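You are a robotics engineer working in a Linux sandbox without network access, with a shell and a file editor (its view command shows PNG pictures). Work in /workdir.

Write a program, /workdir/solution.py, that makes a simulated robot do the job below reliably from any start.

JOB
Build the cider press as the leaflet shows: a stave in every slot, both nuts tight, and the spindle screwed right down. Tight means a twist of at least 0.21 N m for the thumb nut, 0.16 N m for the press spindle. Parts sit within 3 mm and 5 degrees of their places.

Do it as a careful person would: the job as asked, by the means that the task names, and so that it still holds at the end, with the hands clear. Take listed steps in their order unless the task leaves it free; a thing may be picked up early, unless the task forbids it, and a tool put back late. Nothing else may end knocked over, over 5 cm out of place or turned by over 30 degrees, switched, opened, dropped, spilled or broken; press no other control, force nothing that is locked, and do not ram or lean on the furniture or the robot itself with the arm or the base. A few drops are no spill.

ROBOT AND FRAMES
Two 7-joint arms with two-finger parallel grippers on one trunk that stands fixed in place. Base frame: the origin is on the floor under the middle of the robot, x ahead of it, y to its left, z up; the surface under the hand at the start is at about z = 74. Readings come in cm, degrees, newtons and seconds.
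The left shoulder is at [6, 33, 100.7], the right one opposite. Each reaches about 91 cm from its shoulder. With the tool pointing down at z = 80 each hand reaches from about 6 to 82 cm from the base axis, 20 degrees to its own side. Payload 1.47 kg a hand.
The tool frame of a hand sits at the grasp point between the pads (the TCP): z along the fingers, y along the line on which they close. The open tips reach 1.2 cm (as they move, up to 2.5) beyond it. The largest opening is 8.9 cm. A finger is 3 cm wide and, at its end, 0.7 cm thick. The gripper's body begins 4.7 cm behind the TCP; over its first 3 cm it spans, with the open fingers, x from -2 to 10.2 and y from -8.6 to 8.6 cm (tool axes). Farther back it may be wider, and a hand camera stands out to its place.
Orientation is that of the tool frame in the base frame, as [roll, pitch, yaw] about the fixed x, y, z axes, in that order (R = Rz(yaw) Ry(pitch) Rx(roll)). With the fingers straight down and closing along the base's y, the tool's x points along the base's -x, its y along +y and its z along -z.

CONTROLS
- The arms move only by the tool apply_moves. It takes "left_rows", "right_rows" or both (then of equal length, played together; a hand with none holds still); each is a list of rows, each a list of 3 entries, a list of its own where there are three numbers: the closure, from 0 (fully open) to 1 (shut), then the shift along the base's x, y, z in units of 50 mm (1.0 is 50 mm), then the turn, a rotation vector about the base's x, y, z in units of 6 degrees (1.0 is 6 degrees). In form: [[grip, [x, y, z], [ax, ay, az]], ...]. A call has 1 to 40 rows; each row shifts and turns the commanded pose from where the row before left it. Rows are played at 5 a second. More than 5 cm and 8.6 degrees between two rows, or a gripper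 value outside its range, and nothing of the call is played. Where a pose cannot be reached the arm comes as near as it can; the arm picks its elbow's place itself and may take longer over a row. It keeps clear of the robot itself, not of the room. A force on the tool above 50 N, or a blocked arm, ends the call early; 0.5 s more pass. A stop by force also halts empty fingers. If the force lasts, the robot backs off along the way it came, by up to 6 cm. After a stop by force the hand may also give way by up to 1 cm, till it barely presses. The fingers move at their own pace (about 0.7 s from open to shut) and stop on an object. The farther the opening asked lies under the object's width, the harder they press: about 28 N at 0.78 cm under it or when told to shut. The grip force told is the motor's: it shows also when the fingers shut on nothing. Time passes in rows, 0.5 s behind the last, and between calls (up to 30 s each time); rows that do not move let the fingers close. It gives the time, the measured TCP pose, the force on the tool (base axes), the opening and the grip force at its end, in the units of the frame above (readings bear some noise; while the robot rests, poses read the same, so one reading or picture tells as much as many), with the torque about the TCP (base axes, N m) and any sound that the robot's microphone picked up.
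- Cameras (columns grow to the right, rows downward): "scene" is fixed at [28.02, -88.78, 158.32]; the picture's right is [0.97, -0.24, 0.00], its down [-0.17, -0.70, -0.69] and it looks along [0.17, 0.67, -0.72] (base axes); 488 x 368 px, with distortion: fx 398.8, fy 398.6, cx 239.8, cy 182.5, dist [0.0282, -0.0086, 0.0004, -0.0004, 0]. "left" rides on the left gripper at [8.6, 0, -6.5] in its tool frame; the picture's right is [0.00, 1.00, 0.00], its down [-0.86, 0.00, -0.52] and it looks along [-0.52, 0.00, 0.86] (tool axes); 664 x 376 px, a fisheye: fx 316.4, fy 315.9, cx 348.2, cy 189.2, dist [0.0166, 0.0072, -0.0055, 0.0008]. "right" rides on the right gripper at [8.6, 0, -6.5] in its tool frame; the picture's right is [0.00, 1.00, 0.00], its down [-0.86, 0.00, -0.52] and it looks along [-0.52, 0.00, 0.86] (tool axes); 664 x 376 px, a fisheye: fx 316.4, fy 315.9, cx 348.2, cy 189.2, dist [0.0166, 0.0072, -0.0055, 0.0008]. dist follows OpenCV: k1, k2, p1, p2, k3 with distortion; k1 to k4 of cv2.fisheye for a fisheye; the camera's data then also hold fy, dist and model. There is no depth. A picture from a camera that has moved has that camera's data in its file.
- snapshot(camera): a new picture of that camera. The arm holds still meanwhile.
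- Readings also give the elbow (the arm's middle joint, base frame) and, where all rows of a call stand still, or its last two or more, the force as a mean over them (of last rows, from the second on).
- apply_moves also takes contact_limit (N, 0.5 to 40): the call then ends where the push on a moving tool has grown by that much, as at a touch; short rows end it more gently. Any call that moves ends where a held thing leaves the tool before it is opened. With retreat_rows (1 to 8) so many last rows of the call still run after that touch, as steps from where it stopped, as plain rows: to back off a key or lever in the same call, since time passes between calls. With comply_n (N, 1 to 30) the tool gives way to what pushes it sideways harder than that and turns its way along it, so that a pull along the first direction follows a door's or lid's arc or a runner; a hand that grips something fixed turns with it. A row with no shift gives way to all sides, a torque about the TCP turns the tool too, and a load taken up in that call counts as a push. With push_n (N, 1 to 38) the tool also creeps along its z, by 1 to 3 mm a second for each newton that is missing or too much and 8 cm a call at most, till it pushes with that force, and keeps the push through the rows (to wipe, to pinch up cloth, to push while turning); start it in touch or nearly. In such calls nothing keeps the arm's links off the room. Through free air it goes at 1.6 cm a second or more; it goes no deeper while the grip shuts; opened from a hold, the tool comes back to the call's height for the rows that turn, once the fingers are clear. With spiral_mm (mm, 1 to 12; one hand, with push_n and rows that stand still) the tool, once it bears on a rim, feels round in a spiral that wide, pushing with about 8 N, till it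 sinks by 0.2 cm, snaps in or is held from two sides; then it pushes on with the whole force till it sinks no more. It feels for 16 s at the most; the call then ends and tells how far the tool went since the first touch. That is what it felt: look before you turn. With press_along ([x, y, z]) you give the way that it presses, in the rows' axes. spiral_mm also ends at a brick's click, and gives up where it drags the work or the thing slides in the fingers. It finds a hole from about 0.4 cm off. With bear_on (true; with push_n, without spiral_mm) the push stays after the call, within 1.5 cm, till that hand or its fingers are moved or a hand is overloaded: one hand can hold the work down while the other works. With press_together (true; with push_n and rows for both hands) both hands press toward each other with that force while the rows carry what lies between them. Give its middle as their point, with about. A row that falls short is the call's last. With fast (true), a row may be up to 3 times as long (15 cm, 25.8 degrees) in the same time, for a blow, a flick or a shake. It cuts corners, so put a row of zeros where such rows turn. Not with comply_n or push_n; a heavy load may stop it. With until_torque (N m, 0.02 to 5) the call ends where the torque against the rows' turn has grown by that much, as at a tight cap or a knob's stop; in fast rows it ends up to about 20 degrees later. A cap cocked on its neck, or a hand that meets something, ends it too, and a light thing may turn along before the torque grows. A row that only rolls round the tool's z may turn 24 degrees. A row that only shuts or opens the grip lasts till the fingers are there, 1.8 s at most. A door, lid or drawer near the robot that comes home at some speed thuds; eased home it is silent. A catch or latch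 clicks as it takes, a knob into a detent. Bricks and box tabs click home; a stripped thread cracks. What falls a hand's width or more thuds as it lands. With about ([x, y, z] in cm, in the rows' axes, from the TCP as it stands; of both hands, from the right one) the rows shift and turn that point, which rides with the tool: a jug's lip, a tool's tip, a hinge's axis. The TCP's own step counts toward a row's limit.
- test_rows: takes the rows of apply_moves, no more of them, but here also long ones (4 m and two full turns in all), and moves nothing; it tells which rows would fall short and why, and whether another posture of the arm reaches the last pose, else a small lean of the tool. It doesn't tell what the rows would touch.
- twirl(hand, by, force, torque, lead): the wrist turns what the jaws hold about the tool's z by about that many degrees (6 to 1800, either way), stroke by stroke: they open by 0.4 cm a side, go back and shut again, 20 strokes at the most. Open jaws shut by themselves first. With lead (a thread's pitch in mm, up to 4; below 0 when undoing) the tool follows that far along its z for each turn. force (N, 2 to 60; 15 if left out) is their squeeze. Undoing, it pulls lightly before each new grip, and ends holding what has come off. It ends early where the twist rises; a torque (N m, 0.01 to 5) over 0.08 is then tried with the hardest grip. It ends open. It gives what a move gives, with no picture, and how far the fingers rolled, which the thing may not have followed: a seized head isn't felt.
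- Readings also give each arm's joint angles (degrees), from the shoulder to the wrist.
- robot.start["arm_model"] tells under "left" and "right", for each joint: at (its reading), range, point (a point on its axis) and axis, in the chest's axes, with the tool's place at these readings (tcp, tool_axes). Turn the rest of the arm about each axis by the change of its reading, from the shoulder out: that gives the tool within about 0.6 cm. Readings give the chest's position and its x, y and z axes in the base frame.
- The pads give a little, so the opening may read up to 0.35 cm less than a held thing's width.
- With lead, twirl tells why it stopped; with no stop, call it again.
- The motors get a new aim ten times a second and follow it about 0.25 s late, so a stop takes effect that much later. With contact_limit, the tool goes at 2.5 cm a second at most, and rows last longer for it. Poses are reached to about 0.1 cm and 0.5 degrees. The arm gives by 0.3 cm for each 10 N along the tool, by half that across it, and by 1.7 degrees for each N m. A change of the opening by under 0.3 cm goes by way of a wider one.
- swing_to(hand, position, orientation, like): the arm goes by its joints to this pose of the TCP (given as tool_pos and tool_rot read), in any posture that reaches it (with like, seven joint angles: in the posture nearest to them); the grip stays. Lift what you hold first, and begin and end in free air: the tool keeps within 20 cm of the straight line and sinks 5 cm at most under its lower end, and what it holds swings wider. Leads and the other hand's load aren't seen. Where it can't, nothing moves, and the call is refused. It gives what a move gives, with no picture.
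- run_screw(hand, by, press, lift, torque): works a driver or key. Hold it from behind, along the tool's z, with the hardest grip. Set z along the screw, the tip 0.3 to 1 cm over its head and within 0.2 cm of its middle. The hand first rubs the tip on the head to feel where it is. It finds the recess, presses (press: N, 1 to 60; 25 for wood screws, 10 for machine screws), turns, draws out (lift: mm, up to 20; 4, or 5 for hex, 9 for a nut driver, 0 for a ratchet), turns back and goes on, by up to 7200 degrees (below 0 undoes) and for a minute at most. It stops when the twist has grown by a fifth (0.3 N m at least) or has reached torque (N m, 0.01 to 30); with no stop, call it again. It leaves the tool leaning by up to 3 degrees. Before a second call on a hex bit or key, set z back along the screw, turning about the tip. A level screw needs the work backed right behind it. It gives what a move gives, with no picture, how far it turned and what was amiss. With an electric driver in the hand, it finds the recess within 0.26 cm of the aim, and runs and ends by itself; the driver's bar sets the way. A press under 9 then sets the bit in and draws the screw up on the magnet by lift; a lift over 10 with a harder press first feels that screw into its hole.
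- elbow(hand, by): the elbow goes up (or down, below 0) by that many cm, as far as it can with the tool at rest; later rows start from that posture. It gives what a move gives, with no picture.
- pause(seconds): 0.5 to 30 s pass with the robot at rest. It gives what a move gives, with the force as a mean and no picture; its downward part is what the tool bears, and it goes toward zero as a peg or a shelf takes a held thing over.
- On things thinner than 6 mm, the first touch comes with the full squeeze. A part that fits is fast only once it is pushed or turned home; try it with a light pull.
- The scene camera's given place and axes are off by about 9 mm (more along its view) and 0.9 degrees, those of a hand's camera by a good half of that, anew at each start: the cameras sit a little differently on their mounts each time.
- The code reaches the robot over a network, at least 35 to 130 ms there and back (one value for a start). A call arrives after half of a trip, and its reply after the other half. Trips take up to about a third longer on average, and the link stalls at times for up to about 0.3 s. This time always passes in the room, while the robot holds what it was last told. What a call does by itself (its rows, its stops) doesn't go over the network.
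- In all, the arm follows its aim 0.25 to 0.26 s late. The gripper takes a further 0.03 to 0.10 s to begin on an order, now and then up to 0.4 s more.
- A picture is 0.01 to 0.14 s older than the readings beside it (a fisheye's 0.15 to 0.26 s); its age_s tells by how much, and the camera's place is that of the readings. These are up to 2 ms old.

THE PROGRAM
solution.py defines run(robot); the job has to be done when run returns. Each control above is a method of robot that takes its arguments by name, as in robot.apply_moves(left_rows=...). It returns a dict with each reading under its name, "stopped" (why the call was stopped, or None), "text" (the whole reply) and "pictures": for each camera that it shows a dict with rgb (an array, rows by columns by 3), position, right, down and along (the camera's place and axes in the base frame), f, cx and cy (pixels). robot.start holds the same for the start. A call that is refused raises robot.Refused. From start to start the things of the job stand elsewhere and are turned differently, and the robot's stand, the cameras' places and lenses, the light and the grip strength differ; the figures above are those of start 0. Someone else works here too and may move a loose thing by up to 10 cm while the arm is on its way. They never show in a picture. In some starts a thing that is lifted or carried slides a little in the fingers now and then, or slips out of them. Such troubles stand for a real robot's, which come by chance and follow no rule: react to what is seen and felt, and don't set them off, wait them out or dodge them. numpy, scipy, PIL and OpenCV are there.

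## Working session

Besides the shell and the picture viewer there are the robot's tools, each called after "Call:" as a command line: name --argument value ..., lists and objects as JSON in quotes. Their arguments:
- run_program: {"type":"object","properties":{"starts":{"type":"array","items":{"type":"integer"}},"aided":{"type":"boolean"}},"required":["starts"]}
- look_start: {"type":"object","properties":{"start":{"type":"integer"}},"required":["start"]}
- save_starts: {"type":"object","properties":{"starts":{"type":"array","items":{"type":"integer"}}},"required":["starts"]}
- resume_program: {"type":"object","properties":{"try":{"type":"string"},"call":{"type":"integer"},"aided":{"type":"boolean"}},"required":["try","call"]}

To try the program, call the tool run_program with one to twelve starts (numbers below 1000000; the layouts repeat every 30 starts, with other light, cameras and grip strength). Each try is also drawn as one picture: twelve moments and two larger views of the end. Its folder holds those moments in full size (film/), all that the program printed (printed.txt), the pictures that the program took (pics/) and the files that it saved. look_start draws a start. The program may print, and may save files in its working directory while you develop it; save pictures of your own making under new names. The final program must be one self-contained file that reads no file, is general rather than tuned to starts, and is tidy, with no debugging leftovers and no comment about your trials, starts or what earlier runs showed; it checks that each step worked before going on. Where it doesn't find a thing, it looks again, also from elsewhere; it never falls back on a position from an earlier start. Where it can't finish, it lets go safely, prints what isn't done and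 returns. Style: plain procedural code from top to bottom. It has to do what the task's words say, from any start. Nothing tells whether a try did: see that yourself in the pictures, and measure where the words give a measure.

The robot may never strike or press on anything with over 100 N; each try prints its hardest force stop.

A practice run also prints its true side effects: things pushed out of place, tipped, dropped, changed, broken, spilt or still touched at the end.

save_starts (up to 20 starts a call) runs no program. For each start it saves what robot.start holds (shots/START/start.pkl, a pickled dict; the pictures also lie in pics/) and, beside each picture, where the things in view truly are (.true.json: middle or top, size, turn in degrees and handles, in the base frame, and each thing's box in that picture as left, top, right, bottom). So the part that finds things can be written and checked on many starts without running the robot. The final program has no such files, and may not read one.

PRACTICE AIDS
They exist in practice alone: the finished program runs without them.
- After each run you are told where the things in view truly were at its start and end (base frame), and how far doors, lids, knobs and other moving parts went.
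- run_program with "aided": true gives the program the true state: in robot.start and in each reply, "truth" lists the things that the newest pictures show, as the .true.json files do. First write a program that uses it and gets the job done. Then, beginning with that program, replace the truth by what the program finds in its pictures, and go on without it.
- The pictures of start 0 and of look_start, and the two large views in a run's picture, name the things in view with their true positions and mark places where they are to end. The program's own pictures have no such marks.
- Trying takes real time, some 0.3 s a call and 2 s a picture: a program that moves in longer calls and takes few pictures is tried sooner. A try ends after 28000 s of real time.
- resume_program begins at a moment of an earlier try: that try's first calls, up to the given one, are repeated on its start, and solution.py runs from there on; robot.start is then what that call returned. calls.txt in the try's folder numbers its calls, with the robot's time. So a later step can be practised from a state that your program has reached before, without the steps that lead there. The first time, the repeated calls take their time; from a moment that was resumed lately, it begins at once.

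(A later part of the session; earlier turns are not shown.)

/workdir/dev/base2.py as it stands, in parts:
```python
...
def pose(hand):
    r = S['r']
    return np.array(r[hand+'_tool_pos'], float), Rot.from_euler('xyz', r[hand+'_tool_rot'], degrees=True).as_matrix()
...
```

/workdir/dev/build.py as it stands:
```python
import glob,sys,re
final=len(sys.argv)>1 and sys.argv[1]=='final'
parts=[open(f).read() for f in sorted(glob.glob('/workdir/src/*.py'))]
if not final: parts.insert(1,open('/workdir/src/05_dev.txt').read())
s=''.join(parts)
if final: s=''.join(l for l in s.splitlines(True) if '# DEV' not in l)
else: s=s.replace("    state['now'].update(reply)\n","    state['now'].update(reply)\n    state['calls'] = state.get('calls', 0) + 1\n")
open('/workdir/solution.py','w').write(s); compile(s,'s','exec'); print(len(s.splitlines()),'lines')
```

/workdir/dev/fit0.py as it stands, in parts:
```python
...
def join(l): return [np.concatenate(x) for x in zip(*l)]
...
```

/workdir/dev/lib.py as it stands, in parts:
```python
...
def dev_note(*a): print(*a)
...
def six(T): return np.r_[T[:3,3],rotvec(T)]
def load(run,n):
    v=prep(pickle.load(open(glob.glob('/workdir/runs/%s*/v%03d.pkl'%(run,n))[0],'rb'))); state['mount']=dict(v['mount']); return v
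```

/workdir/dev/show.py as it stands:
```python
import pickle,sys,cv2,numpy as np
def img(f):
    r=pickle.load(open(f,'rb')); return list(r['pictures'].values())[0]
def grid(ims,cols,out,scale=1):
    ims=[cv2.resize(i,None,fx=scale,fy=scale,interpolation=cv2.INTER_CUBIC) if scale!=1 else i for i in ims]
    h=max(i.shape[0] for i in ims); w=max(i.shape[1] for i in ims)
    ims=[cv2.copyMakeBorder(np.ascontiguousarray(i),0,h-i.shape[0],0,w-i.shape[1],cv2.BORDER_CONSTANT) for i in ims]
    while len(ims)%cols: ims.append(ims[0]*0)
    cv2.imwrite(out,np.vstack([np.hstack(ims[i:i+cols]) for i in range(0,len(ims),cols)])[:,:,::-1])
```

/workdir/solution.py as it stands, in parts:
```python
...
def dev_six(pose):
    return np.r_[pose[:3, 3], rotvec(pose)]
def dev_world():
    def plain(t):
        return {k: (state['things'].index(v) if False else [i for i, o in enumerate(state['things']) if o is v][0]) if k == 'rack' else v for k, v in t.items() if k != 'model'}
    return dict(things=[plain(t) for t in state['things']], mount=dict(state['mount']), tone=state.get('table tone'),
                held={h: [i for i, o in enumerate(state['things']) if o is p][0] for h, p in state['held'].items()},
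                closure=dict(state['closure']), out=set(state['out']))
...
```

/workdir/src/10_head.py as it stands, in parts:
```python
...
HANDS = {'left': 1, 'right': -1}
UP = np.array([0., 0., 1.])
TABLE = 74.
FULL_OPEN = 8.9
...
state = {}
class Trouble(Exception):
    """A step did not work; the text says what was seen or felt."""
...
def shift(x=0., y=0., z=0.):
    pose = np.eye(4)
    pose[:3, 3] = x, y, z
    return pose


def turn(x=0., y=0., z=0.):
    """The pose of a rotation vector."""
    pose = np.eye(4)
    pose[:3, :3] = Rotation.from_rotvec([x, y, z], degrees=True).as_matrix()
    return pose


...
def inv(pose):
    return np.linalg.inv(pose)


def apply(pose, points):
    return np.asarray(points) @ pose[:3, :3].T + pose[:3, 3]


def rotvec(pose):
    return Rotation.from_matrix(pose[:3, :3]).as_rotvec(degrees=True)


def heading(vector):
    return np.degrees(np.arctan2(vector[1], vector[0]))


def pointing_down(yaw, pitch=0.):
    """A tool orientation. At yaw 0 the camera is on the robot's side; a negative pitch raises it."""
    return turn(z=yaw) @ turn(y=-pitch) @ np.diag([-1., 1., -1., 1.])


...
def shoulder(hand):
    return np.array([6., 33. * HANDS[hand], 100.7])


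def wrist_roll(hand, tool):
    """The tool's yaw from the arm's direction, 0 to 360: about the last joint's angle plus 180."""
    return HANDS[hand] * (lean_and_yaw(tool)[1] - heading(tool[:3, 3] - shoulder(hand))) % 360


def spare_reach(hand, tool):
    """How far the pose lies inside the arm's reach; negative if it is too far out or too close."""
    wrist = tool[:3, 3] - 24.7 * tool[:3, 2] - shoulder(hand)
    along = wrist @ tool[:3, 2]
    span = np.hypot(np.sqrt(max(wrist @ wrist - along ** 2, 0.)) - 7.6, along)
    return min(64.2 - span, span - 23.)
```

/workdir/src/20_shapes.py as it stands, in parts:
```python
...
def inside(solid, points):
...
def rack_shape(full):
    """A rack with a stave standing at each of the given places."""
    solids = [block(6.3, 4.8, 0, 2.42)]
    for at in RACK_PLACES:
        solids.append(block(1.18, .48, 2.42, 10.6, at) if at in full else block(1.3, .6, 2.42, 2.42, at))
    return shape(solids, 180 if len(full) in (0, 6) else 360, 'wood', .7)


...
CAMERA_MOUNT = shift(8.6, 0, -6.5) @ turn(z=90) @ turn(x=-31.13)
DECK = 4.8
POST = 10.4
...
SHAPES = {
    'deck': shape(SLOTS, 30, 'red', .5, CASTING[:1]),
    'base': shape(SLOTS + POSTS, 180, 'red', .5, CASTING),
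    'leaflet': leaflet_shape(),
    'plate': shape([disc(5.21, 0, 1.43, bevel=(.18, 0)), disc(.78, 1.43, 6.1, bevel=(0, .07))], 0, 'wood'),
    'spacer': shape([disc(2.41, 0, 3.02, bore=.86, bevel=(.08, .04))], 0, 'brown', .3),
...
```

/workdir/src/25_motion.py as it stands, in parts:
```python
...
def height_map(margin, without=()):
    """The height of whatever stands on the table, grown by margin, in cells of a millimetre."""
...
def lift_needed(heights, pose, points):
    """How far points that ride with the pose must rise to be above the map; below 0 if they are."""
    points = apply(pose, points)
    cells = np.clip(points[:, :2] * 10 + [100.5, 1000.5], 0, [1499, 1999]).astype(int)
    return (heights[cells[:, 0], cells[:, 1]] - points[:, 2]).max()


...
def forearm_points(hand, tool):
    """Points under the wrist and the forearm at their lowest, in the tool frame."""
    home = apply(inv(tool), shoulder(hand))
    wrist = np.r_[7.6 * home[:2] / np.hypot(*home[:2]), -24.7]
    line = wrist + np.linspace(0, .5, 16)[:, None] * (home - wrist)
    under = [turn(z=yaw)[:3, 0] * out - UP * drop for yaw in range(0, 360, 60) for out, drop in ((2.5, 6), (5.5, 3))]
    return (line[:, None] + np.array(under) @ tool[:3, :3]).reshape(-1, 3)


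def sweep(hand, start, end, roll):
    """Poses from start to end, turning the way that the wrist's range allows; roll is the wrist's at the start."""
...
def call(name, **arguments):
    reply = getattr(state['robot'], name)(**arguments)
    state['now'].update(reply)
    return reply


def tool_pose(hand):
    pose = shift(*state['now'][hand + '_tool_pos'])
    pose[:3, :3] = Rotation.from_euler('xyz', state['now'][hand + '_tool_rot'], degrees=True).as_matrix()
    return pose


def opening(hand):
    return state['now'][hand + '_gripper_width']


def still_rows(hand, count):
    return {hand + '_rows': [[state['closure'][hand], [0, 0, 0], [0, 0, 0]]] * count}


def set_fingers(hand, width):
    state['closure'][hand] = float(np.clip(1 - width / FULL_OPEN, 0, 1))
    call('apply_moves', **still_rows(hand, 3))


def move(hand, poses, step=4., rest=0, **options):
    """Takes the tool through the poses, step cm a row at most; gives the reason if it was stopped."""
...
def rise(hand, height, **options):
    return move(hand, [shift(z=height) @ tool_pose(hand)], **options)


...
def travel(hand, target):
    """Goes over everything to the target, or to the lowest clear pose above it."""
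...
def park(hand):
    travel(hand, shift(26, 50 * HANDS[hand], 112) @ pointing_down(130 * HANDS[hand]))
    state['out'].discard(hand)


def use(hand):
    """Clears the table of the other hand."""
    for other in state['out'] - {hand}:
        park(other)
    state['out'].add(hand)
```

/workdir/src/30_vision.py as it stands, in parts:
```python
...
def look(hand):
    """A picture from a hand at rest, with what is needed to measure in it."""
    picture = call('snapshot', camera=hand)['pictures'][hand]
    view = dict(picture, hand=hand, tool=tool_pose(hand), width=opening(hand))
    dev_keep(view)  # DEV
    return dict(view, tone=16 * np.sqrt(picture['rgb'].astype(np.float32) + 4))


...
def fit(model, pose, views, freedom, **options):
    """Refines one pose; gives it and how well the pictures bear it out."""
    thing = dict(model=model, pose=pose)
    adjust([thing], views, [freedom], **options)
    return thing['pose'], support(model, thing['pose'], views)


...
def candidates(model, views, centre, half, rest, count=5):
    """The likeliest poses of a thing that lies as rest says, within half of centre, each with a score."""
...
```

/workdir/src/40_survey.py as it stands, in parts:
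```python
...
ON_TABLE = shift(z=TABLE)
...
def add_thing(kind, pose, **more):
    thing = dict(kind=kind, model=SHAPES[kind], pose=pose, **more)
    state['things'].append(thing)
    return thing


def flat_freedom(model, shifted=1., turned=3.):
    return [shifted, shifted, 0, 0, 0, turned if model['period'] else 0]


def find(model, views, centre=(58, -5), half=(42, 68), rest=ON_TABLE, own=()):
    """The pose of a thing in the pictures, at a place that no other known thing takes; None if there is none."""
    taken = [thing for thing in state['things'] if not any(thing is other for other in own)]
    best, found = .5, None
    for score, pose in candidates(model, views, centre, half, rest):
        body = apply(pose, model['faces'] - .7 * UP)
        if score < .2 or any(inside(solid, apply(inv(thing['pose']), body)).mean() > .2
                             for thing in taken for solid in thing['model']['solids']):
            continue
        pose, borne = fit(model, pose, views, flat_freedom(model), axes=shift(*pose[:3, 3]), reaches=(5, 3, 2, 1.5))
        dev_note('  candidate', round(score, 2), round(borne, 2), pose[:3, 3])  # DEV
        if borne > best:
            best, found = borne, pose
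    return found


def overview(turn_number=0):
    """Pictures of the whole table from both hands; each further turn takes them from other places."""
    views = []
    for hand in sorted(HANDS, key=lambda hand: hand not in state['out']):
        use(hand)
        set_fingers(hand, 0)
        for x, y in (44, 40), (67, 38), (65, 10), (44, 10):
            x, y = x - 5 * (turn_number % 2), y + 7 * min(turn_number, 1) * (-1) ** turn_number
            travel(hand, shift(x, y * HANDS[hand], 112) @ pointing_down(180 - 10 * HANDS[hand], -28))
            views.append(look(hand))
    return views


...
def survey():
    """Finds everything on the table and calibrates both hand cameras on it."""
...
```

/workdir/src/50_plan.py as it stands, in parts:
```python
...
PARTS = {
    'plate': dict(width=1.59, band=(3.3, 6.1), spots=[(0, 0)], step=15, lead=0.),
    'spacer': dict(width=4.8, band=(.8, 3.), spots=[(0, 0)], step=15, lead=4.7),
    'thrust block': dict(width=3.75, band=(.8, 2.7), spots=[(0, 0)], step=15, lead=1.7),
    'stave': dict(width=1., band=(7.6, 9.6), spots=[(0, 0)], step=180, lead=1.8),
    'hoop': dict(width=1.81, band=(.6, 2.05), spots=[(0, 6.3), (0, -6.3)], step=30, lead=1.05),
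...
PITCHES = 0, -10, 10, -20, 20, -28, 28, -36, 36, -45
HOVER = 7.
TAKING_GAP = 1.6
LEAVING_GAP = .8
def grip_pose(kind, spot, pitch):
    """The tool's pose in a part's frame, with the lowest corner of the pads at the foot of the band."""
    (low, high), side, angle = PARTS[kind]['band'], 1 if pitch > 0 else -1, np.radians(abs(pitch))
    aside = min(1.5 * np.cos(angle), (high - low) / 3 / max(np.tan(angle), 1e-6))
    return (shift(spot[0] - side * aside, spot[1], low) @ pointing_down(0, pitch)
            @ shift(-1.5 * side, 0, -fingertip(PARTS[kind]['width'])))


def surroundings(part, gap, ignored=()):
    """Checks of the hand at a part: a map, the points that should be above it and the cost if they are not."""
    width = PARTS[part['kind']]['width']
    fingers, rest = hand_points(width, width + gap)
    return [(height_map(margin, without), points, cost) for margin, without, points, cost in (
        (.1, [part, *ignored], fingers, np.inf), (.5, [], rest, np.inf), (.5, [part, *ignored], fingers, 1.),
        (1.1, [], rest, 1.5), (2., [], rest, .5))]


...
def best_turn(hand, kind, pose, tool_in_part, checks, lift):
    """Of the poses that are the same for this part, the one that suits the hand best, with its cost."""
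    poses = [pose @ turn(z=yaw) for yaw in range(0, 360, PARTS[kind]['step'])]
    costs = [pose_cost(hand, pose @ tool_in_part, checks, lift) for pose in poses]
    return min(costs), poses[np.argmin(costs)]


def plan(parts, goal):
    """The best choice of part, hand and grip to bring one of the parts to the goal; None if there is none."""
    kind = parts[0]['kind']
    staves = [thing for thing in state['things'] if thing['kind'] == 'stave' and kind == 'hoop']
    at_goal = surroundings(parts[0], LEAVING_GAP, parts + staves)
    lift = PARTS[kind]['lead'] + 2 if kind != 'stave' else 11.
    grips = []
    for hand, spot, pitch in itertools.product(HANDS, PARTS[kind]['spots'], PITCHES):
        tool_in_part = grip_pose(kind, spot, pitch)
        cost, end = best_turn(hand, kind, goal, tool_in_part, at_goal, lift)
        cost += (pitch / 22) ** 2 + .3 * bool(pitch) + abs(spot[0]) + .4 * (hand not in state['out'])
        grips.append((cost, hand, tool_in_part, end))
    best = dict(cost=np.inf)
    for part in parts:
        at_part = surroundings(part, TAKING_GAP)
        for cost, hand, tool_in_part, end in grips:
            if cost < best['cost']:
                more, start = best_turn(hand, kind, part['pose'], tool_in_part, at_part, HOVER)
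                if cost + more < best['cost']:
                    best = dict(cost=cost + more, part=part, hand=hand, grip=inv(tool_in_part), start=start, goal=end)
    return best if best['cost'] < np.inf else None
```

```bash
cd /workdir; cat >> dev/lib.py <<'E'
def set_world(w):
    T=[dict(t) for t in w['things']]
    for t in T:
        t['model']=SHAPES[t['kind']] if t['kind']!='rack' else rack_shape([])
        if 'rack' in t and isinstance(t['rack'],int): t['rack']=T[t['rack']]
    state.update(things=T,base=([t for t in T if t['kind']=='base']+[None])[0],mount=dict(w['mount']),held={h:T[i] for h,i in w['held'].items()},closure=dict(w['closure']),out=set(w['out']))
    state['table tone']=w['tone']
def loadw(run,n):
    v=load(run,n); set_world(v['world']); return v
E
cat > dev/mock.py <<'E'
exec(open('/workdir/dev/lib.py').read())
class Mock:
    def __init__(s): s.T={h:shift(26,50*HANDS[h],112)@pointing_down(130*HANDS[h]) for h in HANDS}; s.c=dict.fromkeys(HANDS,1.); s.worst=99; s.u=[999,0]
    def read(s):
        r={'stopped':None}
        for h,T in s.T.items():
            r[h+'_tool_pos']=T[:3,3].copy(); r[h+'_tool_rot']=Rotation.from_matrix(T[:3,:3]).as_euler('xyz',degrees=True); r[h+'_gripper_width']=8.9*(1-s.c[h]); r[h+'_joint angles']=[0]*6+[wrist_roll(h,T)-180]
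        return r
    def apply_moves(s,**k):
        for h in HANDS:
            for c,p,w in k.get(h+'_rows',[]):
                T=s.T[h]; s.c[h]=c; N=turn(*(6*np.array(w)))@T; N[:3,3]=T[:3,3]+5*np.array(p); s.T[h]=N
                s.worst=min(s.worst,spare_reach(h,N)); u=wrist_roll(h,N); s.u=[min(s.u[0],u),max(s.u[1],u)]
        return s.read()
def goals(b):
    G=[('plate',shift(z=DECK)),('spacer',shift(z=6.2)),('thrust block',shift(z=9.2))]
    S=[turn(z=30*k)@shift(6,0,3)@turn(z=90) for k in range(12)]
    G+=[('stave',p) for p in sorted(S,key=lambda p:-(b@p)[0,3])]
    G+=[('hoop',shift(z=11.55)),('beam',turn(z=90)@shift(z=15)),('nut',shift(0,POST,18)),('nut',shift(0,-POST,18)),('spindle',shift(z=14.2))]
    return [(k,b@p) for k,p in G]
for f in sys.argv[1:]:
    set_world(pickle.load(open(f+'/world.pkl','rb'))); m=Mock(); state.update(robot=m,now=m.read(),out=set())
    b=state['base']['pose']; out=[]; t0=time.time()
    print(f,[(t['kind'][:4],*np.round(t['pose'][:2,3],1)) for t in state['things'] if t['kind'] in('base','leaflet','beam','nut','spindle','holder')])
    for kind,g in goals(b):
        parts=[t for t in state['things'] if t['kind']==kind and not t.get('placed')]
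        p=plan(parts,g)
        if p is None: out.append(kind+':NONE'); parts[0].update(pose=g,placed=True); continue
        h,part=p['hand'],p['part']; err=''
        try:
            use(h); set_fingers(h,PARTS[kind]['width']+1.6); tool=p['start']@inv(p['grip'])
            travel(h,shift(z=HOVER)@tool); move(h,[tool]); set_fingers(h,PARTS[kind]['width']); part['grip']=p['grip']; state['held'][h]=part
            rise(h,2); travel(h,shift(z=PARTS[kind]['lead']+1.5)@p['goal']@inv(p['grip']))
        except Trouble as e: err='!'+str(e)
        move(h,[p['goal']@inv(p['grip'])]); state['held'].clear(); part.update(pose=g,placed=True); rise(h,4)
        pitch=np.degrees(np.arcsin(-inv(p['grip'])[2,0]))
        out.append('%s:%s%d/%.1f%s'%(kind[:2],h[0],round(pitch),p['cost'],err))
    print('  ',' '.join(out),'reach',round(m.worst,1),np.round(m.u),round(time.time()-t0),'s')
    R=[]
    for kind,pose in(('nut',shift(0,POST,18)),('nut',shift(0,-POST,18)),('spindle',shift(z=14.2))):
        R.append(max(spare_reach(h,b@pose@grip_pose(kind,(0,0),0)) for h in HANDS))
    print('   screw reach',np.array(R))
E
python3 dev/mock.py runs/018_start*
```

```text
runs/018_start10 [('base', 63.5, 5.0), ('leaf', 89.1, 9.8), ('beam', 46.2, 26.6), ('spin', 67.1, -41.7), ('nut', 66.5, 51.9), ('nut', 57.6, 49.6), ('hold', 73.9, -31.0)]
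   pl:l-20/2.0 sp:r-28/2.9 th:r-10/0.5 st:l-20/1.8 st:l-10/1.5 st:r-10/4.1 st:l0/1.4 st:r-10/2.4 st:r-36/4.5 st:r-36/4.5 st:l0/1.7 st:r0/1.6 st:l0/1.5 st:r0/1.8 st:r0/1.9 ho:l0/0.4 be:l0/1.1 nu:l0/0.0 nu:l-10/0.5 sp:r-10/1.3 reach 0.5 [ 53. 317.] 16 s
   screw reach [8.39 4.95 4.23]
runs/018_start11 [('base', 53.5, 5.0), ('leaf', 75.7, -5.4), ('beam', 56.2, 44.8), ('spin', 64.3, -21.0), ('nut', 78.9, 47.0), ('nut', 49.5, 52.8), ('hold', 59.1, -20.6)]
   pl:l0/0.9 sp:r0/0.9 th:r10/0.5 st:r0/0.3 st:r0/1.0 st:l0/1.4 st:l0/1.0 st:l0/1.0 st:l-36/4.5 st:l-36/4.6 st:l-20/2.2 st:r-10/2.4 st:r-10/1.9 st:r-20/2.1 stave:NONE ho:l0/0.4 be:l0/0.0 nu:l0/0.0 nu:l-10/1.0 sp:r0/0.4 reach 1.7 [ 81. 280.] 17 s
   screw reach [17.22 13.26 12.44]
runs/018_start19 [('base', 63.5, 5.0), ('leaf', 87.2, 14.8), ('beam', 61.2, 45.8), ('spin', 76.5, -41.4), ('nut', 75.2, 55.2), ('nut', 66.4, 61.4), ('hold', 74.0, -31.0)]
   pl:r0/1.3 sp:r-10/0.5 th:r-10/0.5 st:l-20/1.8 st:l-10/1.5 st:r-10/4.1 st:l0/1.4 st:r-10/2.4 st:r-36/4.5 st:r-36/4.5 st:r-10/2.1 st:r0/1.3 st:r-10/1.6 st:r0/1.1 st:r0/1.1 ho:l0/0.4 be:l0/0.0 nu:l0/0.0 nu:l-10/0.5 sp:r-10/1.3 reach 0.5 [ 61. 267.] 17 s
   screw reach [8.39 4.95 4.24]
runs/018_start2 [('base', 48.5, -10.0), ('leaf', 71.4, -4.0), ('beam', 59.5, 26.5), ('spin', 50.6, -53.4), ('nut', 60.8, 42.0), ('nut', 49.8, 41.7), ('hold', 59.0, -46.0)]
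   pl:r0/0.9 sp:r0/0.5 th:l0/1.0 st:r0/0.4 st:r0/1.0 st:r0/1.1 st:r0/1.0 st:r0/1.0 st:l-36/4.9 st:l-36/4.5 st:r0/1.7 st:r-10/2.2 st:r20/2.2 st:l-20/2.7 stave:NONE ho:l0/0.0 be:l0/0.0 nu:l0/0.0 nu:l-10/0.5 sp:r0/0.4 reach 1.9 [ 54. 288.] 16 s
   screw reach [14.53 18.27 18.62]
runs/018_start20 [('base', 63.5, -5.0), ('leaf', 87.0, 1.1), ('beam', 46.7, 19.4), ('spin', 77.8, -35.2), ('nut', 67.3, 29.0), ('nut', 81.1, 25.0), ('hold', 72.5, -38.8)]
   pl:r-20/2.0 sp:l-10/0.9 th:r-36/3.6 st:r-20/1.4 st:r-10/1.5 st:l-10/4.2 st:r0/1.5 st:l-10/2.5 st:l-36/4.5 st:l-36/4.5 st:r0/1.8 st:l0/1.7 st:r0/1.6 st:r-10/1.6 st:r0/1.1 ho:l0/0.4 be:r0/0.4 nu:l0/0.4 nu:l-20/1.2 sp:r-10/0.9 reach 0.5 [ 53. 266.] 16 s
   screw reach [4.94 8.38 4.23]
runs/018_start22 [('base', 63.5, -5.0), ('leaf', 83.0, 11.0), ('beam', 72.3, 45.1), ('spin', 89.5, -31.3), ('nut', 84.5, 34.4), ('nut', 65.3, 42.1), ('hold', 74.0, -41.0)]
   pl:r-10/1.4 sp:r0/0.5 th:r20/1.7 st:r-20/1.4 st:r-10/1.5 st:l-10/4.1 st:r0/1.4 st:l-10/2.6 st:l-36/4.5 st:l-36/4.5 st:r0/1.7 st:r-10/2.0 st:r0/1.1 st:r-10/1.5 stave:NONE ho:l0/0.4 be:l-10/1.1 nu:l0/0.0 nu:l-20/1.7 sp:r-36/3.9 reach 0.5 [ 53. 294.] 15 s
   screw reach [4.95 8.39 4.24]
runs/018_start28 [('base', 58.5, -0.0), ('leaf', 82.4, 9.5), ('beam', 62.6, 35.7), ('spin', 57.0, -35.9), ('nut', 74.6, 44.7), ('nut', 47.9, 42.4), ('hold', 69.0, -36.0)]
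   pl:r-20/2.0 sp:r-28/1.9 th:r0/0.0 st:r-10/0.5 st:r0/1.0 st:l0/1.4 st:r0/1.4 st:l0/1.4 st:l-36/4.5 st:l-36/4.5 st:r0/1.7 st:l0/1.7 st:r0/1.5 st:r-10/1.5 st:r0/1.5 ho:l0/0.4 be:l0/0.0 nu:l0/0.0 nu:l-10/0.5 sp:r0/0.4 reach 1.7 [ 59. 217.] 17 s
   screw reach [11.19 11.18  6.07]
runs/018_start8 [('base', 63.5, -10.0), ('leaf', 88.6, -6.6), ('beam', 82.9, 34.0), ('spin', 79.1, -57.9), ('nut', 62.8, 33.5), ('nut', 62.5, 43.8), ('hold', 73.9, -46.0)]
   pl:r0/0.9 sp:r0/0.5 th:r0/0.0 st:r-10/1.0 st:r-10/3.6 st:r0/1.4 st:r-10/2.0 st:r0/1.0 st:r-36/4.5 st:r-36/4.6 st:r-10/2.0 st:r0/1.4 st:r-10/1.6 st:r10/1.7 stave:NONE ho:l0/0.4 beam:NONE nu:l0/0.4 nu:l-28/1.9 sp:r-20/1.9 reach -0.5 [ 48. 263.] 14 s
   screw reach [2.75 9.6  6.14]
```

```bash
cd /workdir; sed -i 's/(.1, \[part, \*ignored\], fingers, np.inf)/(.05, [part, *ignored], fingers, np.inf)/' src/50_plan.py; cat > dev/t1.py <<'E'
exec(open('/workdir/dev/lib.py').read())
set_world(pickle.load(open('runs/018_start8/world.pkl','rb')))
beam=[t for t in state['things'] if t['kind']=='beam'][0]; print(six(beam['pose']), six([t for t in state['things'] if t['kind']=='leaflet'][0]['pose']))
goal=state['base']['pose']@turn(z=90)@shift(z=15)
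for x in (0,3.5,7,-3.5,-7):
  for p in (0,-20,-36,-45,20,36):
    g=grip_pose('beam',(x,0),p)
    print(x,p,[(round(spare_reach('left',beam['pose']@turn(z=a)@g),1),round(wrist_roll('left',beam['pose']@turn(z=a)@g))) for a in(0,180)],[round(spare_reach('left',shift(z=5.6)@goal@turn(z=a)@g),1) for a in(0,180)])
E
python3 dev/t1.py; grep -h things runs/018_*/log.txt | sed 's/array//g' | grep -o "('beam', ([^)]*)"
```

```text
[ 82.9   34.03  74.     0.     0.   -84.59] [88.58 -6.58 74.    0.    0.    0.22]
0 0 [(-5.1, 275), (-5.1, 95)] [-3.5, -3.5]
0 -20 [(-6.4, 275), (-4.9, 94)] [2.0, -9.5]
0 -36 [(-8.0, 275), (-5.5, 94)] [5.7, -13.5]
0 -45 [(-9.1, 276), (-6.1, 94)] [7.6, -15.6]
0 20 [(-4.9, 274), (-6.4, 95)] [-9.5, 2.0]
0 36 [(-5.5, 274), (-8.0, 95)] [-13.5, 5.7]
3.5 0 [(-5.5, 277), (-4.9, 92)] [-1.6, -5.6]
3.5 -20 [(-7.2, 278), (-5.1, 91)] [3.6, -11.8]
3.5 -36 [(-9.0, 278), (-6.0, 91)] [7.1, -16.0]
3.5 -45 [(-10.3, 278), (-6.7, 91)] [8.9, -18.2]
3.5 20 [(-4.9, 277), (-5.8, 93)] [-7.3, 0.3]
3.5 36 [(-5.1, 277), (-7.1, 93)] [-11.1, 4.2]
7 0 [(-6.0, 280), (-4.9, 89)] [0.2, -7.7]
7 -20 [(-8.1, 280), (-5.5, 89)] [5.1, -14.2]
7 -36 [(-10.2, 280), (-6.7, 89)] [8.3, -18.6]
7 -45 [(-11.6, 281), (-7.6, 89)] [9.9, -20.9]
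7 20 [(-5.0, 279), (-5.3, 90)] [-5.1, -1.6]
7 36 [(-5.0, 279), (-6.3, 90)] [-8.7, 2.5]
-3.5 0 [(-4.9, 272), (-5.5, 97)] [-5.6, -1.6]
-3.5 -20 [(-5.8, 273), (-4.9, 97)] [0.3, -7.3]
-3.5 -36 [(-7.1, 273), (-5.1, 97)] [4.2, -11.1]
-3.5 -45 [(-8.1, 273), (-5.6, 96)] [6.1, -13.1]
-3.5 20 [(-5.1, 271), (-7.2, 98)] [-11.8, 3.6]
-3.5 36 [(-6.0, 271), (-9.0, 98)] [-16.0, 7.1]
-7 0 [(-4.9, 269), (-6.0, 100)] [-7.7, 0.2]
-7 -20 [(-5.3, 270), (-5.0, 99)] [-1.6, -5.1]
-7 -36 [(-6.3, 270), (-5.0, 99)] [2.5, -8.7]
-7 -45 [(-7.2, 270), (-5.3, 99)] [4.5, -10.6]
-7 20 [(-5.5, 269), (-8.1, 100)] [-14.2, 5.1]
-7 36 [(-6.7, 269), (-10.2, 100)] [-18.6, 8.3]
('beam', ([ 46.19,  26.57, -90.2 ])
('beam', ([56.19, 44.77, -9.24])
('beam', ([61.18, 45.79, -7.75])
('beam', ([59.53, 26.47, -2.  ])
('beam', ([ 46.69,  19.45, -82.19])
('beam', ([ 72.35,  45.06, -82.11])
('beam', ([62.61, 35.67, -3.28])
('beam', ([ 82.9 ,  34.03, -84.59])
```

```bash
cd /workdir; python3 - <<'E'
s=open('src/50_plan.py').read()
old=s[s.index('def plan('):]
s=s.replace(old,'''def can_turn(part, skew):
    """Whether a part has room to turn on the spot."""
    heights, points = height_map(1., [part]), np.concatenate(part['model']['clouds']) + .1 * UP
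    return all(lift_needed(heights, part['pose'] @ turn(z=yaw), points) < 0 for yaw in np.linspace(0, skew, 8))


def plan(parts, goal, skew=0):
    """The best choice of part, hand and grip to bring one of the parts to the goal; None if there is none.

    With a skew the fingers come down wide open and askew, and turn the part as they shut.
    """
    kind = parts[0]['kind']
    staves = [thing for thing in state['things'] if thing['kind'] == 'stave' and kind == 'hoop']
    at_goal = surroundings(parts[0], LEAVING_GAP, parts + staves)
    lift = PARTS[kind]['lead'] + 2 if kind != 'stave' else 11.
    gap = FULL_OPEN - PARTS[kind]['width'] if skew else TAKING_GAP
    grips = []
    for hand, spot, pitch in itertools.product(HANDS, PARTS[kind]['spots'][:1 if skew else None], PITCHES):
        tool_in_part = grip_pose(kind, spot, pitch)
        cost, end = best_turn(hand, kind, goal, tool_in_part, at_goal, lift)
        cost += (pitch / 22) ** 2 + .3 * bool(pitch) + abs(spot[0]) + .4 * (hand not in state['out'])
        grips.append((cost, hand, tool_in_part, end))
    best = dict(cost=np.inf)
    for part in parts:
        at_part = surroundings(part, gap)
        for cost, hand, tool_in_part, end in grips:
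            if cost < best['cost']:
                more, start = best_turn(hand, kind, part['pose'] @ turn(z=skew), tool_in_part, at_part, HOVER)
                if cost + more < best['cost']:
                    best = dict(cost=cost + more, part=part, hand=hand, grip=inv(tool_in_part), gap=gap, goal=end,
                                turned=inv(part['pose']) @ start)
    return best if best['cost'] < np.inf else None


def choose(parts, goal):
    choice = plan(parts, goal)
    for skew in 25, -25, 40, -40:
        if not choice and parts[0]['kind'] == 'beam' and can_turn(parts[0], skew):
            choice = plan(parts, goal, skew)
    if not choice:
        raise Trouble('no hand can bring the %s to its place' % parts[0]['kind'])
    return choice
''')
open('src/50_plan.py','w').write(s)

s=open('src/40_survey.py').read()
old=s[s.index('def find(model'):s.index('def overview')]
s=s.replace(old,'''def find(model, views, centre=(58, -5), half=(42, 68), rest=ON_TABLE, own=(), expected=None):
    """The pose of a thing in the pictures, at a place that no other known thing takes; None if there is none."""
    taken = [thing for thing in state['things'] if not any(thing is other for other in own)]
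    likely = [pose for score, pose in candidates(model, views, centre, half, rest) if score > .2]
    best, found = .5, None
    for pose in likely if expected is None else [expected, *likely]:
        body = apply(pose, model['faces'] - .7 * UP)
        if any(inside(solid, apply(inv(thing['pose']), body)).mean() > .2
               for thing in taken for solid in thing['model']['solids']):
            continue
        pose, borne = fit(model, pose, views, flat_freedom(model), axes=shift(*pose[:3, 3]), reaches=(6, 4, 2.5, 1.5))
        dev_note('  candidate', round(borne, 2), dev_six(pose))  # DEV
        if borne > best + .02:
            best, found = borne, pose
    return found


''')
open('src/40_survey.py','w').write(s)

open('src/60_handle.py','w').write('''

# ---------------------------------------------------------------- handling parts

TOUCH = 5.
IN_HAND = [.4, .1, .4, 1.5, 4, 1.5]


def sight(part, views, half=3.):
    """Finds a resting part again near where it was, a stave by its rack; gives how far it has moved, or None."""
    thing = part.get('rack', part)
    staves = [other for other in state['things'] if other.get('rack') is thing]
    model = rack_shape([stave['at'] for stave in staves]) if staves else part['model']
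    before = thing['pose']
    pose = find(model, views, before[:2, 3], (half, half), own=[thing, *staves], expected=before)
    if pose is None:
        return None
    period, yaw = model['period'], rotvec(inv(before) @ pose)[2]
    thing['pose'] = pose @ turn(z=-period * round(yaw / period) if period else -yaw)
    for stave in staves:
        stave['pose'] = thing['pose'] @ shift(*stave['at'], 1.)
    corners = model['edges'][:, 0]
    moved = np.linalg.norm(apply(thing['pose'], corners) - apply(before, corners), axis=1).max()
    dev_note('sight', thing['kind'], round(moved, 2), dev_six(thing['pose']))  # DEV
    return moved


def views_round(hand, centre):
    """Pictures of the table round a point, from three sides."""
    set_fingers(hand, 0)
    views = []
    for roll in 180, 235, 125:
        yaw = heading(centre - shoulder(hand)) + HANDS[hand] * roll
        for back in np.arange(0, 30, 3):
            tool = pointing_down(yaw, -28)
            eye = np.r_[centre[:2] + (back + 3) * turn(z=yaw)[:2, 0], 110.]
            tool = shift(*(eye - (tool @ CAMERA_MOUNT)[:3, 3])) @ tool
            if spare_reach(hand, tool) > 1:
                travel(hand, tool)
                views.append(look(hand))
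                break
    return views


def search(hand, part):
    """Looks for a part that is not where it was: first round that place, then on the whole table."""
    if sight(part, views_round(hand, part['pose'][:3, 3]), 16.) is None:
        if all(sight(part, overview(turn_number), 60.) is None for turn_number in range(2)):
            raise Trouble('the %s is nowhere to be seen' % part['kind'])


def ease_down(hand, target, point=(0, 0, 0)):
    """Comes down to the target in ever shorter guarded steps, each of which takes out the error left by the last.

    point, in the tool frame, is what has to arrive true. Gives the reason if it was stopped.
    """
    height = (tool_pose(hand) - target)[2, 3]
    for left in [height] * bool(height > 2) + [left for left in (1., .5, .2) if left < height] + [0] * 5:
        aim = shift(z=left) @ target
        stopped = move(hand, [aim], step=.5, rest=1, contact_limit=TOUCH)
        error = apply(tool_pose(hand), point) - apply(aim, point)
        dev_note('   ease', round(left, 1), error, rotvec(tool_pose(hand) @ inv(aim)))  # DEV
        if stopped or (left == 0 and np.hypot(*error[:2]) < .03):
            break
    return stopped


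def take(choice):
    """Grips the chosen part and lifts it; False if it turns out to be somewhere else."""
    hand, part, width = choice['hand'], choice['part'], PARTS[choice['part']['kind']]['width']
    use(hand)
    set_fingers(hand, width + choice['gap'])
    travel(hand, shift(z=HOVER) @ part['pose'] @ choice['turned'] @ inv(choice['grip']))
    moved, stopped = sight(part, [look(hand)]), None
    if moved is not None and moved < .8:
        tool = part['pose'] @ choice['turned'] @ inv(choice['grip'])
        stopped = move(hand, [shift(z=1.) @ tool], step=.5, contact_limit=TOUCH)
        stopped = stopped or move(hand, [tool], step=.3, rest=3, contact_limit=TOUCH)
        moved = sight(part, [look(hand)])
    if moved is None or moved > .5 or stopped:
        rise(hand, 4., step=1.)
        if moved is None or stopped:
            search(hand, part)
        return False
    part['pose'] = part['pose'] @ choice['turned']
    dev_note('grip error', dev_six(inv(choice['grip']) @ inv(tool_pose(hand)) @ part['pose']))  # DEV
    part['grip'] = inv(tool_pose(hand)) @ part['pose']
    part['grip'][1, 3] = choice['grip'][1, 3]
    set_fingers(hand, 0)
    dev_note('gripped', opening(hand), state['now'][hand + '_gripper_force'], state['now'][hand + '_force'])  # DEV
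    if not -.4 < opening(hand) - width < .3:
        set_fingers(hand, width + choice['gap'])
        rise(hand, 4., step=1.)
        search(hand, part)
        return False
    state['held'][hand] = part
    stopped = rise(hand, 2.5, step=.6)
    if stopped:
        raise Trouble('the %s did not come up: %s' % (part['kind'], stopped))
    part.pop('rack', None)
    return True


def measure_grip(hand, part):
    """Finds in a picture how the part sits in the fingers."""
    view = look(hand)
    pose, borne = fit(part['model'], view['tool'] @ part['grip'], [view], IN_HAND, axes=view['tool'])
    dev_note('in hand', part['kind'], round(borne, 2), dev_six(inv(view['tool']) @ pose @ inv(part['grip'])), opening(hand))  # DEV
    if borne > .5:
        part['grip'] = inv(view['tool']) @ pose


def depth_left(hand, part, goal):
    return (tool_pose(hand) @ part['grip'] - goal)[2, 3]


def slide_in(hand, part, goal):
    """Lowers the part onto its seat, feeling round for the way in where it catches; True once it is there."""
    for _ in range(4):
        left = depth_left(hand, part, goal)
        stopped = rise(hand, -left - .3, step=.2, contact_limit=TOUCH)
        dev_note('slide', round(depth_left(hand, part, goal), 2), state['now'][hand + '_force'], stopped)  # DEV
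        if depth_left(hand, part, goal) < .15:
            return True
        reply = call('apply_moves', **still_rows(hand, 5), push_n=10, spiral_mm=3, press_along=[0, 0, -1])
        dev_note('spiral', round(depth_left(hand, part, goal), 2), state['now'][hand + '_force'], reply['text'][:400])  # DEV
        if depth_left(hand, part, goal) > left - .1:
            break
    return depth_left(hand, part, goal) < .15


def let_go(hand):
    part = state['held'].pop(hand)
    part['pose'] = tool_pose(hand) @ part['grip']
    set_fingers(hand, PARTS[part['kind']]['width'] + LEAVING_GAP)
    rise(hand, 3., step=1., rest=3)


def put(hand, part, goal):
    """Brings the held part over the goal, lines it up, slides it in and lets go."""
    lead = PARTS[part['kind']]['lead']
    for _ in range(3):
        travel(hand, shift(z=lead + 1.5) @ goal @ inv(part['grip']))
        measure_grip(hand, part)
        stopped = ease_down(hand, shift(z=lead + .25) @ goal @ inv(part['grip']), part['grip'][:3, 3])
        if not stopped and slide_in(hand, part, goal):
            return let_go(hand)
        rise(hand, lead + 1.5 - depth_left(hand, part, goal), step=.5)
    raise Trouble('the %s does not go into its place' % part['kind'])


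def in_place(hand, part, goal):
    """Whether a picture shows the part at its goal."""
    model = SHAPES['stave top'] if part['kind'] == 'stave' else part['model']
    pose, borne = fit(model, goal, [look(hand)], flat_freedom(model, .3, 2))
    dev_note('check', part['kind'], round(borne, 2), dev_six(inv(goal) @ pose))  # DEV
    part['pose'] = pose
    return borne > .5


def install(kind, goal):
    """Brings a part of this kind to the goal; gives the part."""
    for _ in range(6):
        choice = choose([thing for thing in state['things'] if thing['kind'] == kind and 'home' not in thing], goal)
        hand, part = choice['hand'], choice['part']
        dev_note('PLAN', kind, hand, round(choice['cost'], 1), 'pitch', round(np.degrees(np.arcsin(-inv(choice['grip'])[2, 0]))))  # DEV
        if take(choice):
            put(hand, part, choice['goal'])
            in_place(hand, part, choice['goal'])
            part['home'] = goal
            return part
    raise Trouble('the %s could not be taken' % kind)


# ---------------------------------------------------------------- screwing

def screw(part, tight, pitch, torque):
    """Turns a nut or the spindle down, a turn at a time, till it bears the torque at the pose tight."""
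    kind = part['kind']
    tool_in_part, checks = grip_pose(kind, (0, 0), 0), surroundings(part, TAKING_GAP)
    costs = {hand: best_turn(hand, kind, part['pose'], tool_in_part, checks, 3.)[0] + .4 * (hand not in state['out'])
             for hand in HANDS}
    hand = min(costs, key=costs.get)
    use(hand)
    set_fingers(hand, PARTS[kind]['width'] + TAKING_GAP)
    travel(hand, shift(z=3.) @ best_turn(hand, kind, part['pose'], tool_in_part, checks, 3.)[1] @ tool_in_part)
    for _ in range(14):
        part['pose'], borne = fit(part['model'], part['pose'], [look(hand)], [.03, .03, .5, 0, 0, 10 * bool(part['model']['period'])])
        dev_note('screw', kind, round(borne, 2), dev_six(inv(tight) @ part['pose']))  # DEV
        tool = best_turn(hand, kind, part['pose'], tool_in_part, checks, 0.)[1] @ tool_in_part
        move(hand, sweep(hand, tool_pose(hand), tool, wrist_roll(hand, tool_pose(hand)))[1:] if False else [tool], step=.5, contact_limit=TOUCH)
        move(hand, [tool], rest=1)
        reply = call('twirl', hand=hand, by=360, lead=pitch * 10, torque=torque)
        dev_note('twirl', reply['stopped'], dev_six(inv(tool) @ tool_pose(hand)), state['now'][hand + '_joint angles'][6], reply['text'][:300])  # DEV
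        set_fingers(hand, PARTS[kind]['width'] + TAKING_GAP)
        if reply['stopped']:
            part['pose'], borne = fit(part['model'], part['pose'], [look(hand)], [.03, .03, .5, 0, 0, 10 * bool(part['model']['period'])])
            dev_note('screw end', kind, round(borne, 2), dev_six(inv(tight) @ part['pose']))  # DEV
            rise(hand, 3., step=1.)
            return
        part['pose'] = shift(z=-pitch) @ part['pose']
    raise Trouble('the %s does not come tight' % kind)
''')
open('src/90_run.py','w').write('''

def build():
    base = state['base']['pose']
    plate = install('plate', base @ shift(z=DECK))
    install('spacer', plate['pose'] @ shift(z=1.43))
    install('thrust block', plate['pose'] @ shift(z=4.45))
    slots = [base @ turn(z=30 * k) @ shift(6, 0, 3) @ turn(z=90) for k in range(12)]
    for slot in sorted(slots, key=lambda slot: -slot[0, 3]):
        install('stave', slot)
    install('hoop', base @ shift(z=11.55))
    install('beam', base @ shift(z=15) @ turn(z=90))
    for side in 1, -1:
        nut = install('nut', base @ shift(0, side * POST, 18))
        screw(nut, base @ shift(0, side * POST, 17.2), .125, .3)
    spindle = install('spindle', base @ shift(z=14.2))
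    screw(spindle, base @ shift(z=12.4), .4, .24)


def run(robot):
    state.clear()
    state.update(robot=robot, now=dict(robot.start), things=[], base=None, held={}, out=set(HANDS),
                 closure=dict.fromkeys(HANDS, 0.), mount=dict.fromkeys(HANDS, CAMERA_MOUNT))
    for hand in HANDS:
        add_thing('arm base', shift(*shoulder(hand)[:2], TABLE))
    try:
        survey()
        pickle.dump(dev_world(), open('world.pkl', 'wb'))  # DEV
        build()
    except Trouble as trouble:
        print(trouble)
        dev_note('TROUBLE', trouble)  # DEV
        return
    for hand in list(state['out']):
        park(hand)
''')
s=open('dev/mock.py').read()
s=s.replace("        p=plan(parts,g)\n","        try: p=choose(parts,g)\n        except Trouble: p=None\n").replace("tool=p['start']@inv","tool=part['pose']@p['turned']@inv")
open('dev/mock.py','w').write(s)
E
python3 dev/build.py; python3 dev/mock.py runs/018_start{8,11,2,22} runs/018_start10 | grep -v screw
```

```text
1099 lines
runs/018_start8 [('base', 63.5, -10.0), ('leaf', 88.6, -6.6), ('beam', 82.9, 34.0), ('spin', 79.1, -57.9), ('nut', 62.8, 33.5), ('nut', 62.5, 43.8), ('hold', 73.9, -46.0)]
   pl:r0/0.9 sp:r0/0.5 th:r0/0.0 st:r-10/1.0 st:r-10/3.6 st:r0/1.4 st:r-10/2.0 st:r0/1.0 st:r-36/4.5 st:r-36/4.6 st:r-10/2.0 st:r0/1.4 st:r-10/1.6 st:r10/1.7 stave:NONE ho:l0/0.4 be:l-36/4.4 nu:l0/0.4 nu:l-28/1.9 sp:r-20/1.9 reach -0.5 [ 48. 263.] 18 s
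runs/018_start11 [('base', 53.5, 5.0), ('leaf', 75.7, -5.4), ('beam', 56.2, 44.8), ('spin', 64.3, -21.0), ('nut', 78.9, 47.0), ('nut', 49.5, 52.8), ('hold', 59.1, -20.6)]
   pl:l0/0.9 sp:r0/0.9 th:r10/0.5 st:r0/0.3 st:r0/1.0 st:l0/1.4 st:l0/1.0 st:l0/1.0 st:l-36/4.5 st:l-36/4.6 st:l-20/2.2 st:r-10/2.4 st:r-10/1.9 st:r-20/2.1 stave:NONE ho:l0/0.4 be:l0/0.0 nu:l0/0.0 nu:l-10/1.0 sp:r0/0.4 reach 1.7 [ 81. 280.] 17 s
runs/018_start2 [('base', 48.5, -10.0), ('leaf', 71.4, -4.0), ('beam', 59.5, 26.5), ('spin', 50.6, -53.4), ('nut', 60.8, 42.0), ('nut', 49.8, 41.7), ('hold', 59.0, -46.0)]
   pl:r0/0.9 sp:r0/0.5 th:l0/1.0 st:r0/0.4 st:r0/1.0 st:r0/1.1 st:r0/1.0 st:r0/1.0 st:l-36/4.9 st:l-36/4.5 st:r0/1.7 st:r-10/2.2 st:r20/2.2 st:l-20/2.7 stave:NONE ho:l0/0.0 be:l0/0.0 nu:l0/0.0 nu:l-10/0.5 sp:r0/0.4 reach 1.9 [ 54. 288.] 19 s
runs/018_start22 [('base', 63.5, -5.0), ('leaf', 83.0, 11.0), ('beam', 72.3, 45.1), ('spin', 89.5, -31.3), ('nut', 84.5, 34.4), ('nut', 65.3, 42.1), ('hold', 74.0, -41.0)]
   pl:r-10/1.4 sp:r0/0.5 th:r20/1.7 st:r-20/1.4 st:r-10/1.5 st:l-10/4.1 st:r0/1.4 st:l-10/2.6 st:l-36/4.5 st:l-36/4.5 st:r0/1.7 st:r-10/2.0 st:r0/1.1 st:r-10/1.5 stave:NONE ho:l0/0.4 be:l-10/1.1 nu:l0/0.0 nu:l-20/1.7 sp:r-36/3.9 reach 0.5 [ 53. 294.] 16 s
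runs/018_start10 [('base', 63.5, 5.0), ('leaf', 89.1, 9.8), ('beam', 46.2, 26.6), ('spin', 67.1, -41.7), ('nut', 66.5, 51.9), ('nut', 57.6, 49.6), ('hold', 73.9, -31.0)]
   pl:l-20/2.0 sp:r-28/2.9 th:r-10/0.5 st:l-20/1.8 st:l-10/1.5 st:r-10/4.1 st:l0/1.4 st:r-10/2.4 st:r-36/4.5 st:r-36/4.5 st:l0/1.7 st:r0/1.6 st:l0/1.5 st:r0/1.8 st:r0/1.9 ho:l0/0.4 be:l0/1.1 nu:l0/0.0 nu:l-10/0.5 sp:r-10/1.3 reach 0.5 [ 53. 317.] 18 s
```

```bash
cd /workdir; cat > dev/t1.py <<'E'
exec(open('/workdir/dev/lib.py').read())
set_world(pickle.load(open('runs/018_start11/world.pkl','rb')))
b=state['base']['pose']; S=sorted([b@turn(z=30*k)@shift(6,0,3)@turn(z=90) for k in range(12)],key=lambda p:-p[0,3])
st=[t for t in state['things'] if t['kind']=='stave']
for t,p in zip(st[:11],S): t['pose']=p
ch=surroundings(st[11],LEAVING_GAP,[st[11]])
for a in 0,180:
  tool=S[11]@turn(z=a)@grip_pose('stave',(0,0),0)
  print([round(lift_needed(h,tool,p),2) for h,p,c in ch],[(round(wrist_roll(h,tool)),round(spare_reach(h,tool))) for h in HANDS])
  P=apply(tool,ch[0][1]); c=(P[:,:2]*10+[100.5,1000.5]).astype(int); bad=ch[0][0][c[:,0],c[:,1]]>P[:,2]; print(apply(inv(S[11]),P[bad])[:5])
E
python3 dev/t1.py
```

```text
[-5.79, -4.69, 2.51, -4.09, -0.39] [(304, 20), (132, 14)]
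[]
[-5.79, -4.69, 2.51, -4.09, -0.39] [(124, 20), (312, 14)]
[]
```

```bash
cd /workdir; python3 - <<'E'
s=open('src/25_motion.py').read()
s=s.replace('''    line = wrist + np.linspace(0, .5, 16)[:, None] * (home - wrist)
''','''    elbow = (home + wrist) / 2 + tool[2, :3] * (np.sqrt(max(65 ** 2 - ((home - wrist) ** 2).sum(), 0)) / 2 - 5)
    line = wrist + np.linspace(0, .7, 12)[:, None] * (elbow - wrist)
''')
open('src/25_motion.py','w').write(s)
E
python3 dev/build.py; python3 dev/mock.py runs/018_start* runs/017_start29 | grep -v -e screw -e base
```

```text
1100 lines
   pl:l-20/2.0 sp:r-28/2.9 th:r-10/0.5 st:l-20/1.8 st:l-10/1.5 st:r-10/4.1 st:l0/1.4 st:r-10/2.4 st:r-36/4.5 st:r-36/4.5 st:l0/1.7 st:r0/1.6 st:l0/1.5 st:r0/1.8 st:r0/1.9 ho:l0/0.4 be:l0/1.1 nu:l0/0.0 nu:l-10/0.5 sp:r-10/1.3 reach 0.5 [ 53. 317.] 14 s
   pl:l0/0.9 sp:r0/0.9 th:r0/0.0 st:r0/0.3 st:r0/1.0 st:l0/1.4 st:l0/1.0 st:l0/1.0 st:l-36/4.5 st:l-36/4.6 st:l-10/2.1 st:l0/1.3 st:l-10/1.6 st:l0/1.1 st:l0/1.1 ho:l0/0.0 be:l0/0.0 nu:l0/0.0 nu:l-10/1.0 sp:r0/0.4 reach 1.7 [ 57. 276.] 19 s
   pl:r0/1.3 sp:r-10/0.5 th:r-10/0.5 st:l-20/1.8 st:l-10/1.5 st:r-10/4.1 st:l0/1.4 st:r-10/2.4 st:r-36/4.5 st:r-36/4.5 st:r-10/2.1 st:r0/1.3 st:r-10/1.6 st:r0/1.1 st:r0/1.1 ho:l0/0.4 be:l0/0.0 nu:l0/0.0 nu:l-10/0.5 sp:r-10/1.3 reach 0.5 [ 61. 267.] 18 s
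   pl:r0/0.9 sp:r0/0.5 th:l0/1.0 st:l0/0.0 st:r0/1.4 st:r0/1.1 st:r0/1.0 st:r0/1.0 st:r-36/4.6 st:r-36/4.5 st:r0/1.3 st:r-10/2.0 st:r0/1.1 st:r-10/1.5 st:r0/1.7 ho:r0/0.0 be:l0/0.4 nu:l0/0.0 nu:l-10/0.5 sp:r0/0.4 reach 1.6 [ 54. 269.] 18 s
   pl:r-20/2.0 sp:r0/0.5 th:r-36/3.2 st:r-20/1.4 st:r-10/1.5 st:l-10/4.2 st:r0/1.5 st:l-10/2.5 st:l-36/4.5 st:l-36/4.5 st:r0/1.8 st:l0/1.7 st:r0/1.6 st:r-10/1.6 st:r0/1.1 ho:l0/0.4 be:r0/0.4 nu:l0/0.4 nu:l-20/1.2 sp:r-10/0.9 reach 0.5 [ 53. 266.] 16 s
   pl:r-10/1.4 sp:r0/0.5 th:r20/1.7 st:r-20/1.4 st:r-10/1.5 st:l-10/4.1 st:r0/1.4 st:l-10/2.6 st:l-36/4.5 st:l-36/4.5 st:r0/1.7 st:r-10/2.0 st:r0/1.1 st:r-10/1.5 st:r0/1.1 ho:l0/0.4 be:l-10/1.1 nu:l0/0.0 nu:l-20/1.7 sp:r-36/3.9 reach 0.5 [ 53. 294.] 17 s
   pl:r-20/2.0 sp:r-28/1.9 th:r0/0.0 st:r-10/0.5 st:r0/1.0 st:l0/1.4 st:r0/1.4 st:l0/1.4 st:l-36/4.5 st:l-36/4.5 st:r0/1.7 st:l0/1.7 st:r0/1.5 st:r-10/1.5 st:r0/1.5 ho:l0/0.4 be:l0/0.0 nu:l0/0.0 nu:l-10/0.5 sp:r0/0.4 reach 1.7 [ 59. 217.] 14 s
   pl:r0/0.9 sp:r0/0.5 th:r0/0.0 st:r-10/1.0 st:r-10/3.6 st:r0/1.4 st:r-10/2.0 st:r0/1.0 st:r-36/4.5 st:r-36/4.6 st:r-10/2.0 st:r0/1.4 st:r-10/1.6 st:r0/1.2 st:r0/1.1 ho:l0/0.4 be:l-36/4.4 nu:l0/0.4 nu:l-28/1.9 sp:r-20/1.9 reach -0.5 [ 48. 263.] 12 sTraceback (most recent call last):
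  File "/workdir/dev/mock.py", line 22, in <module>
    set_world(pickle.load(open(f+'/world.pkl','rb'))); m=Mock(); state.update(robot=m,now=m.read(),out=set())
    ~~~~~~~~~^^^^^^^^^^^^^^^^^^^^^^^^^^^^^^^^^^^^^^^^
  File "<string>", line 32, in set_world
ValueError: dictionary update sequence element #0 has length 8; 2 is required
```

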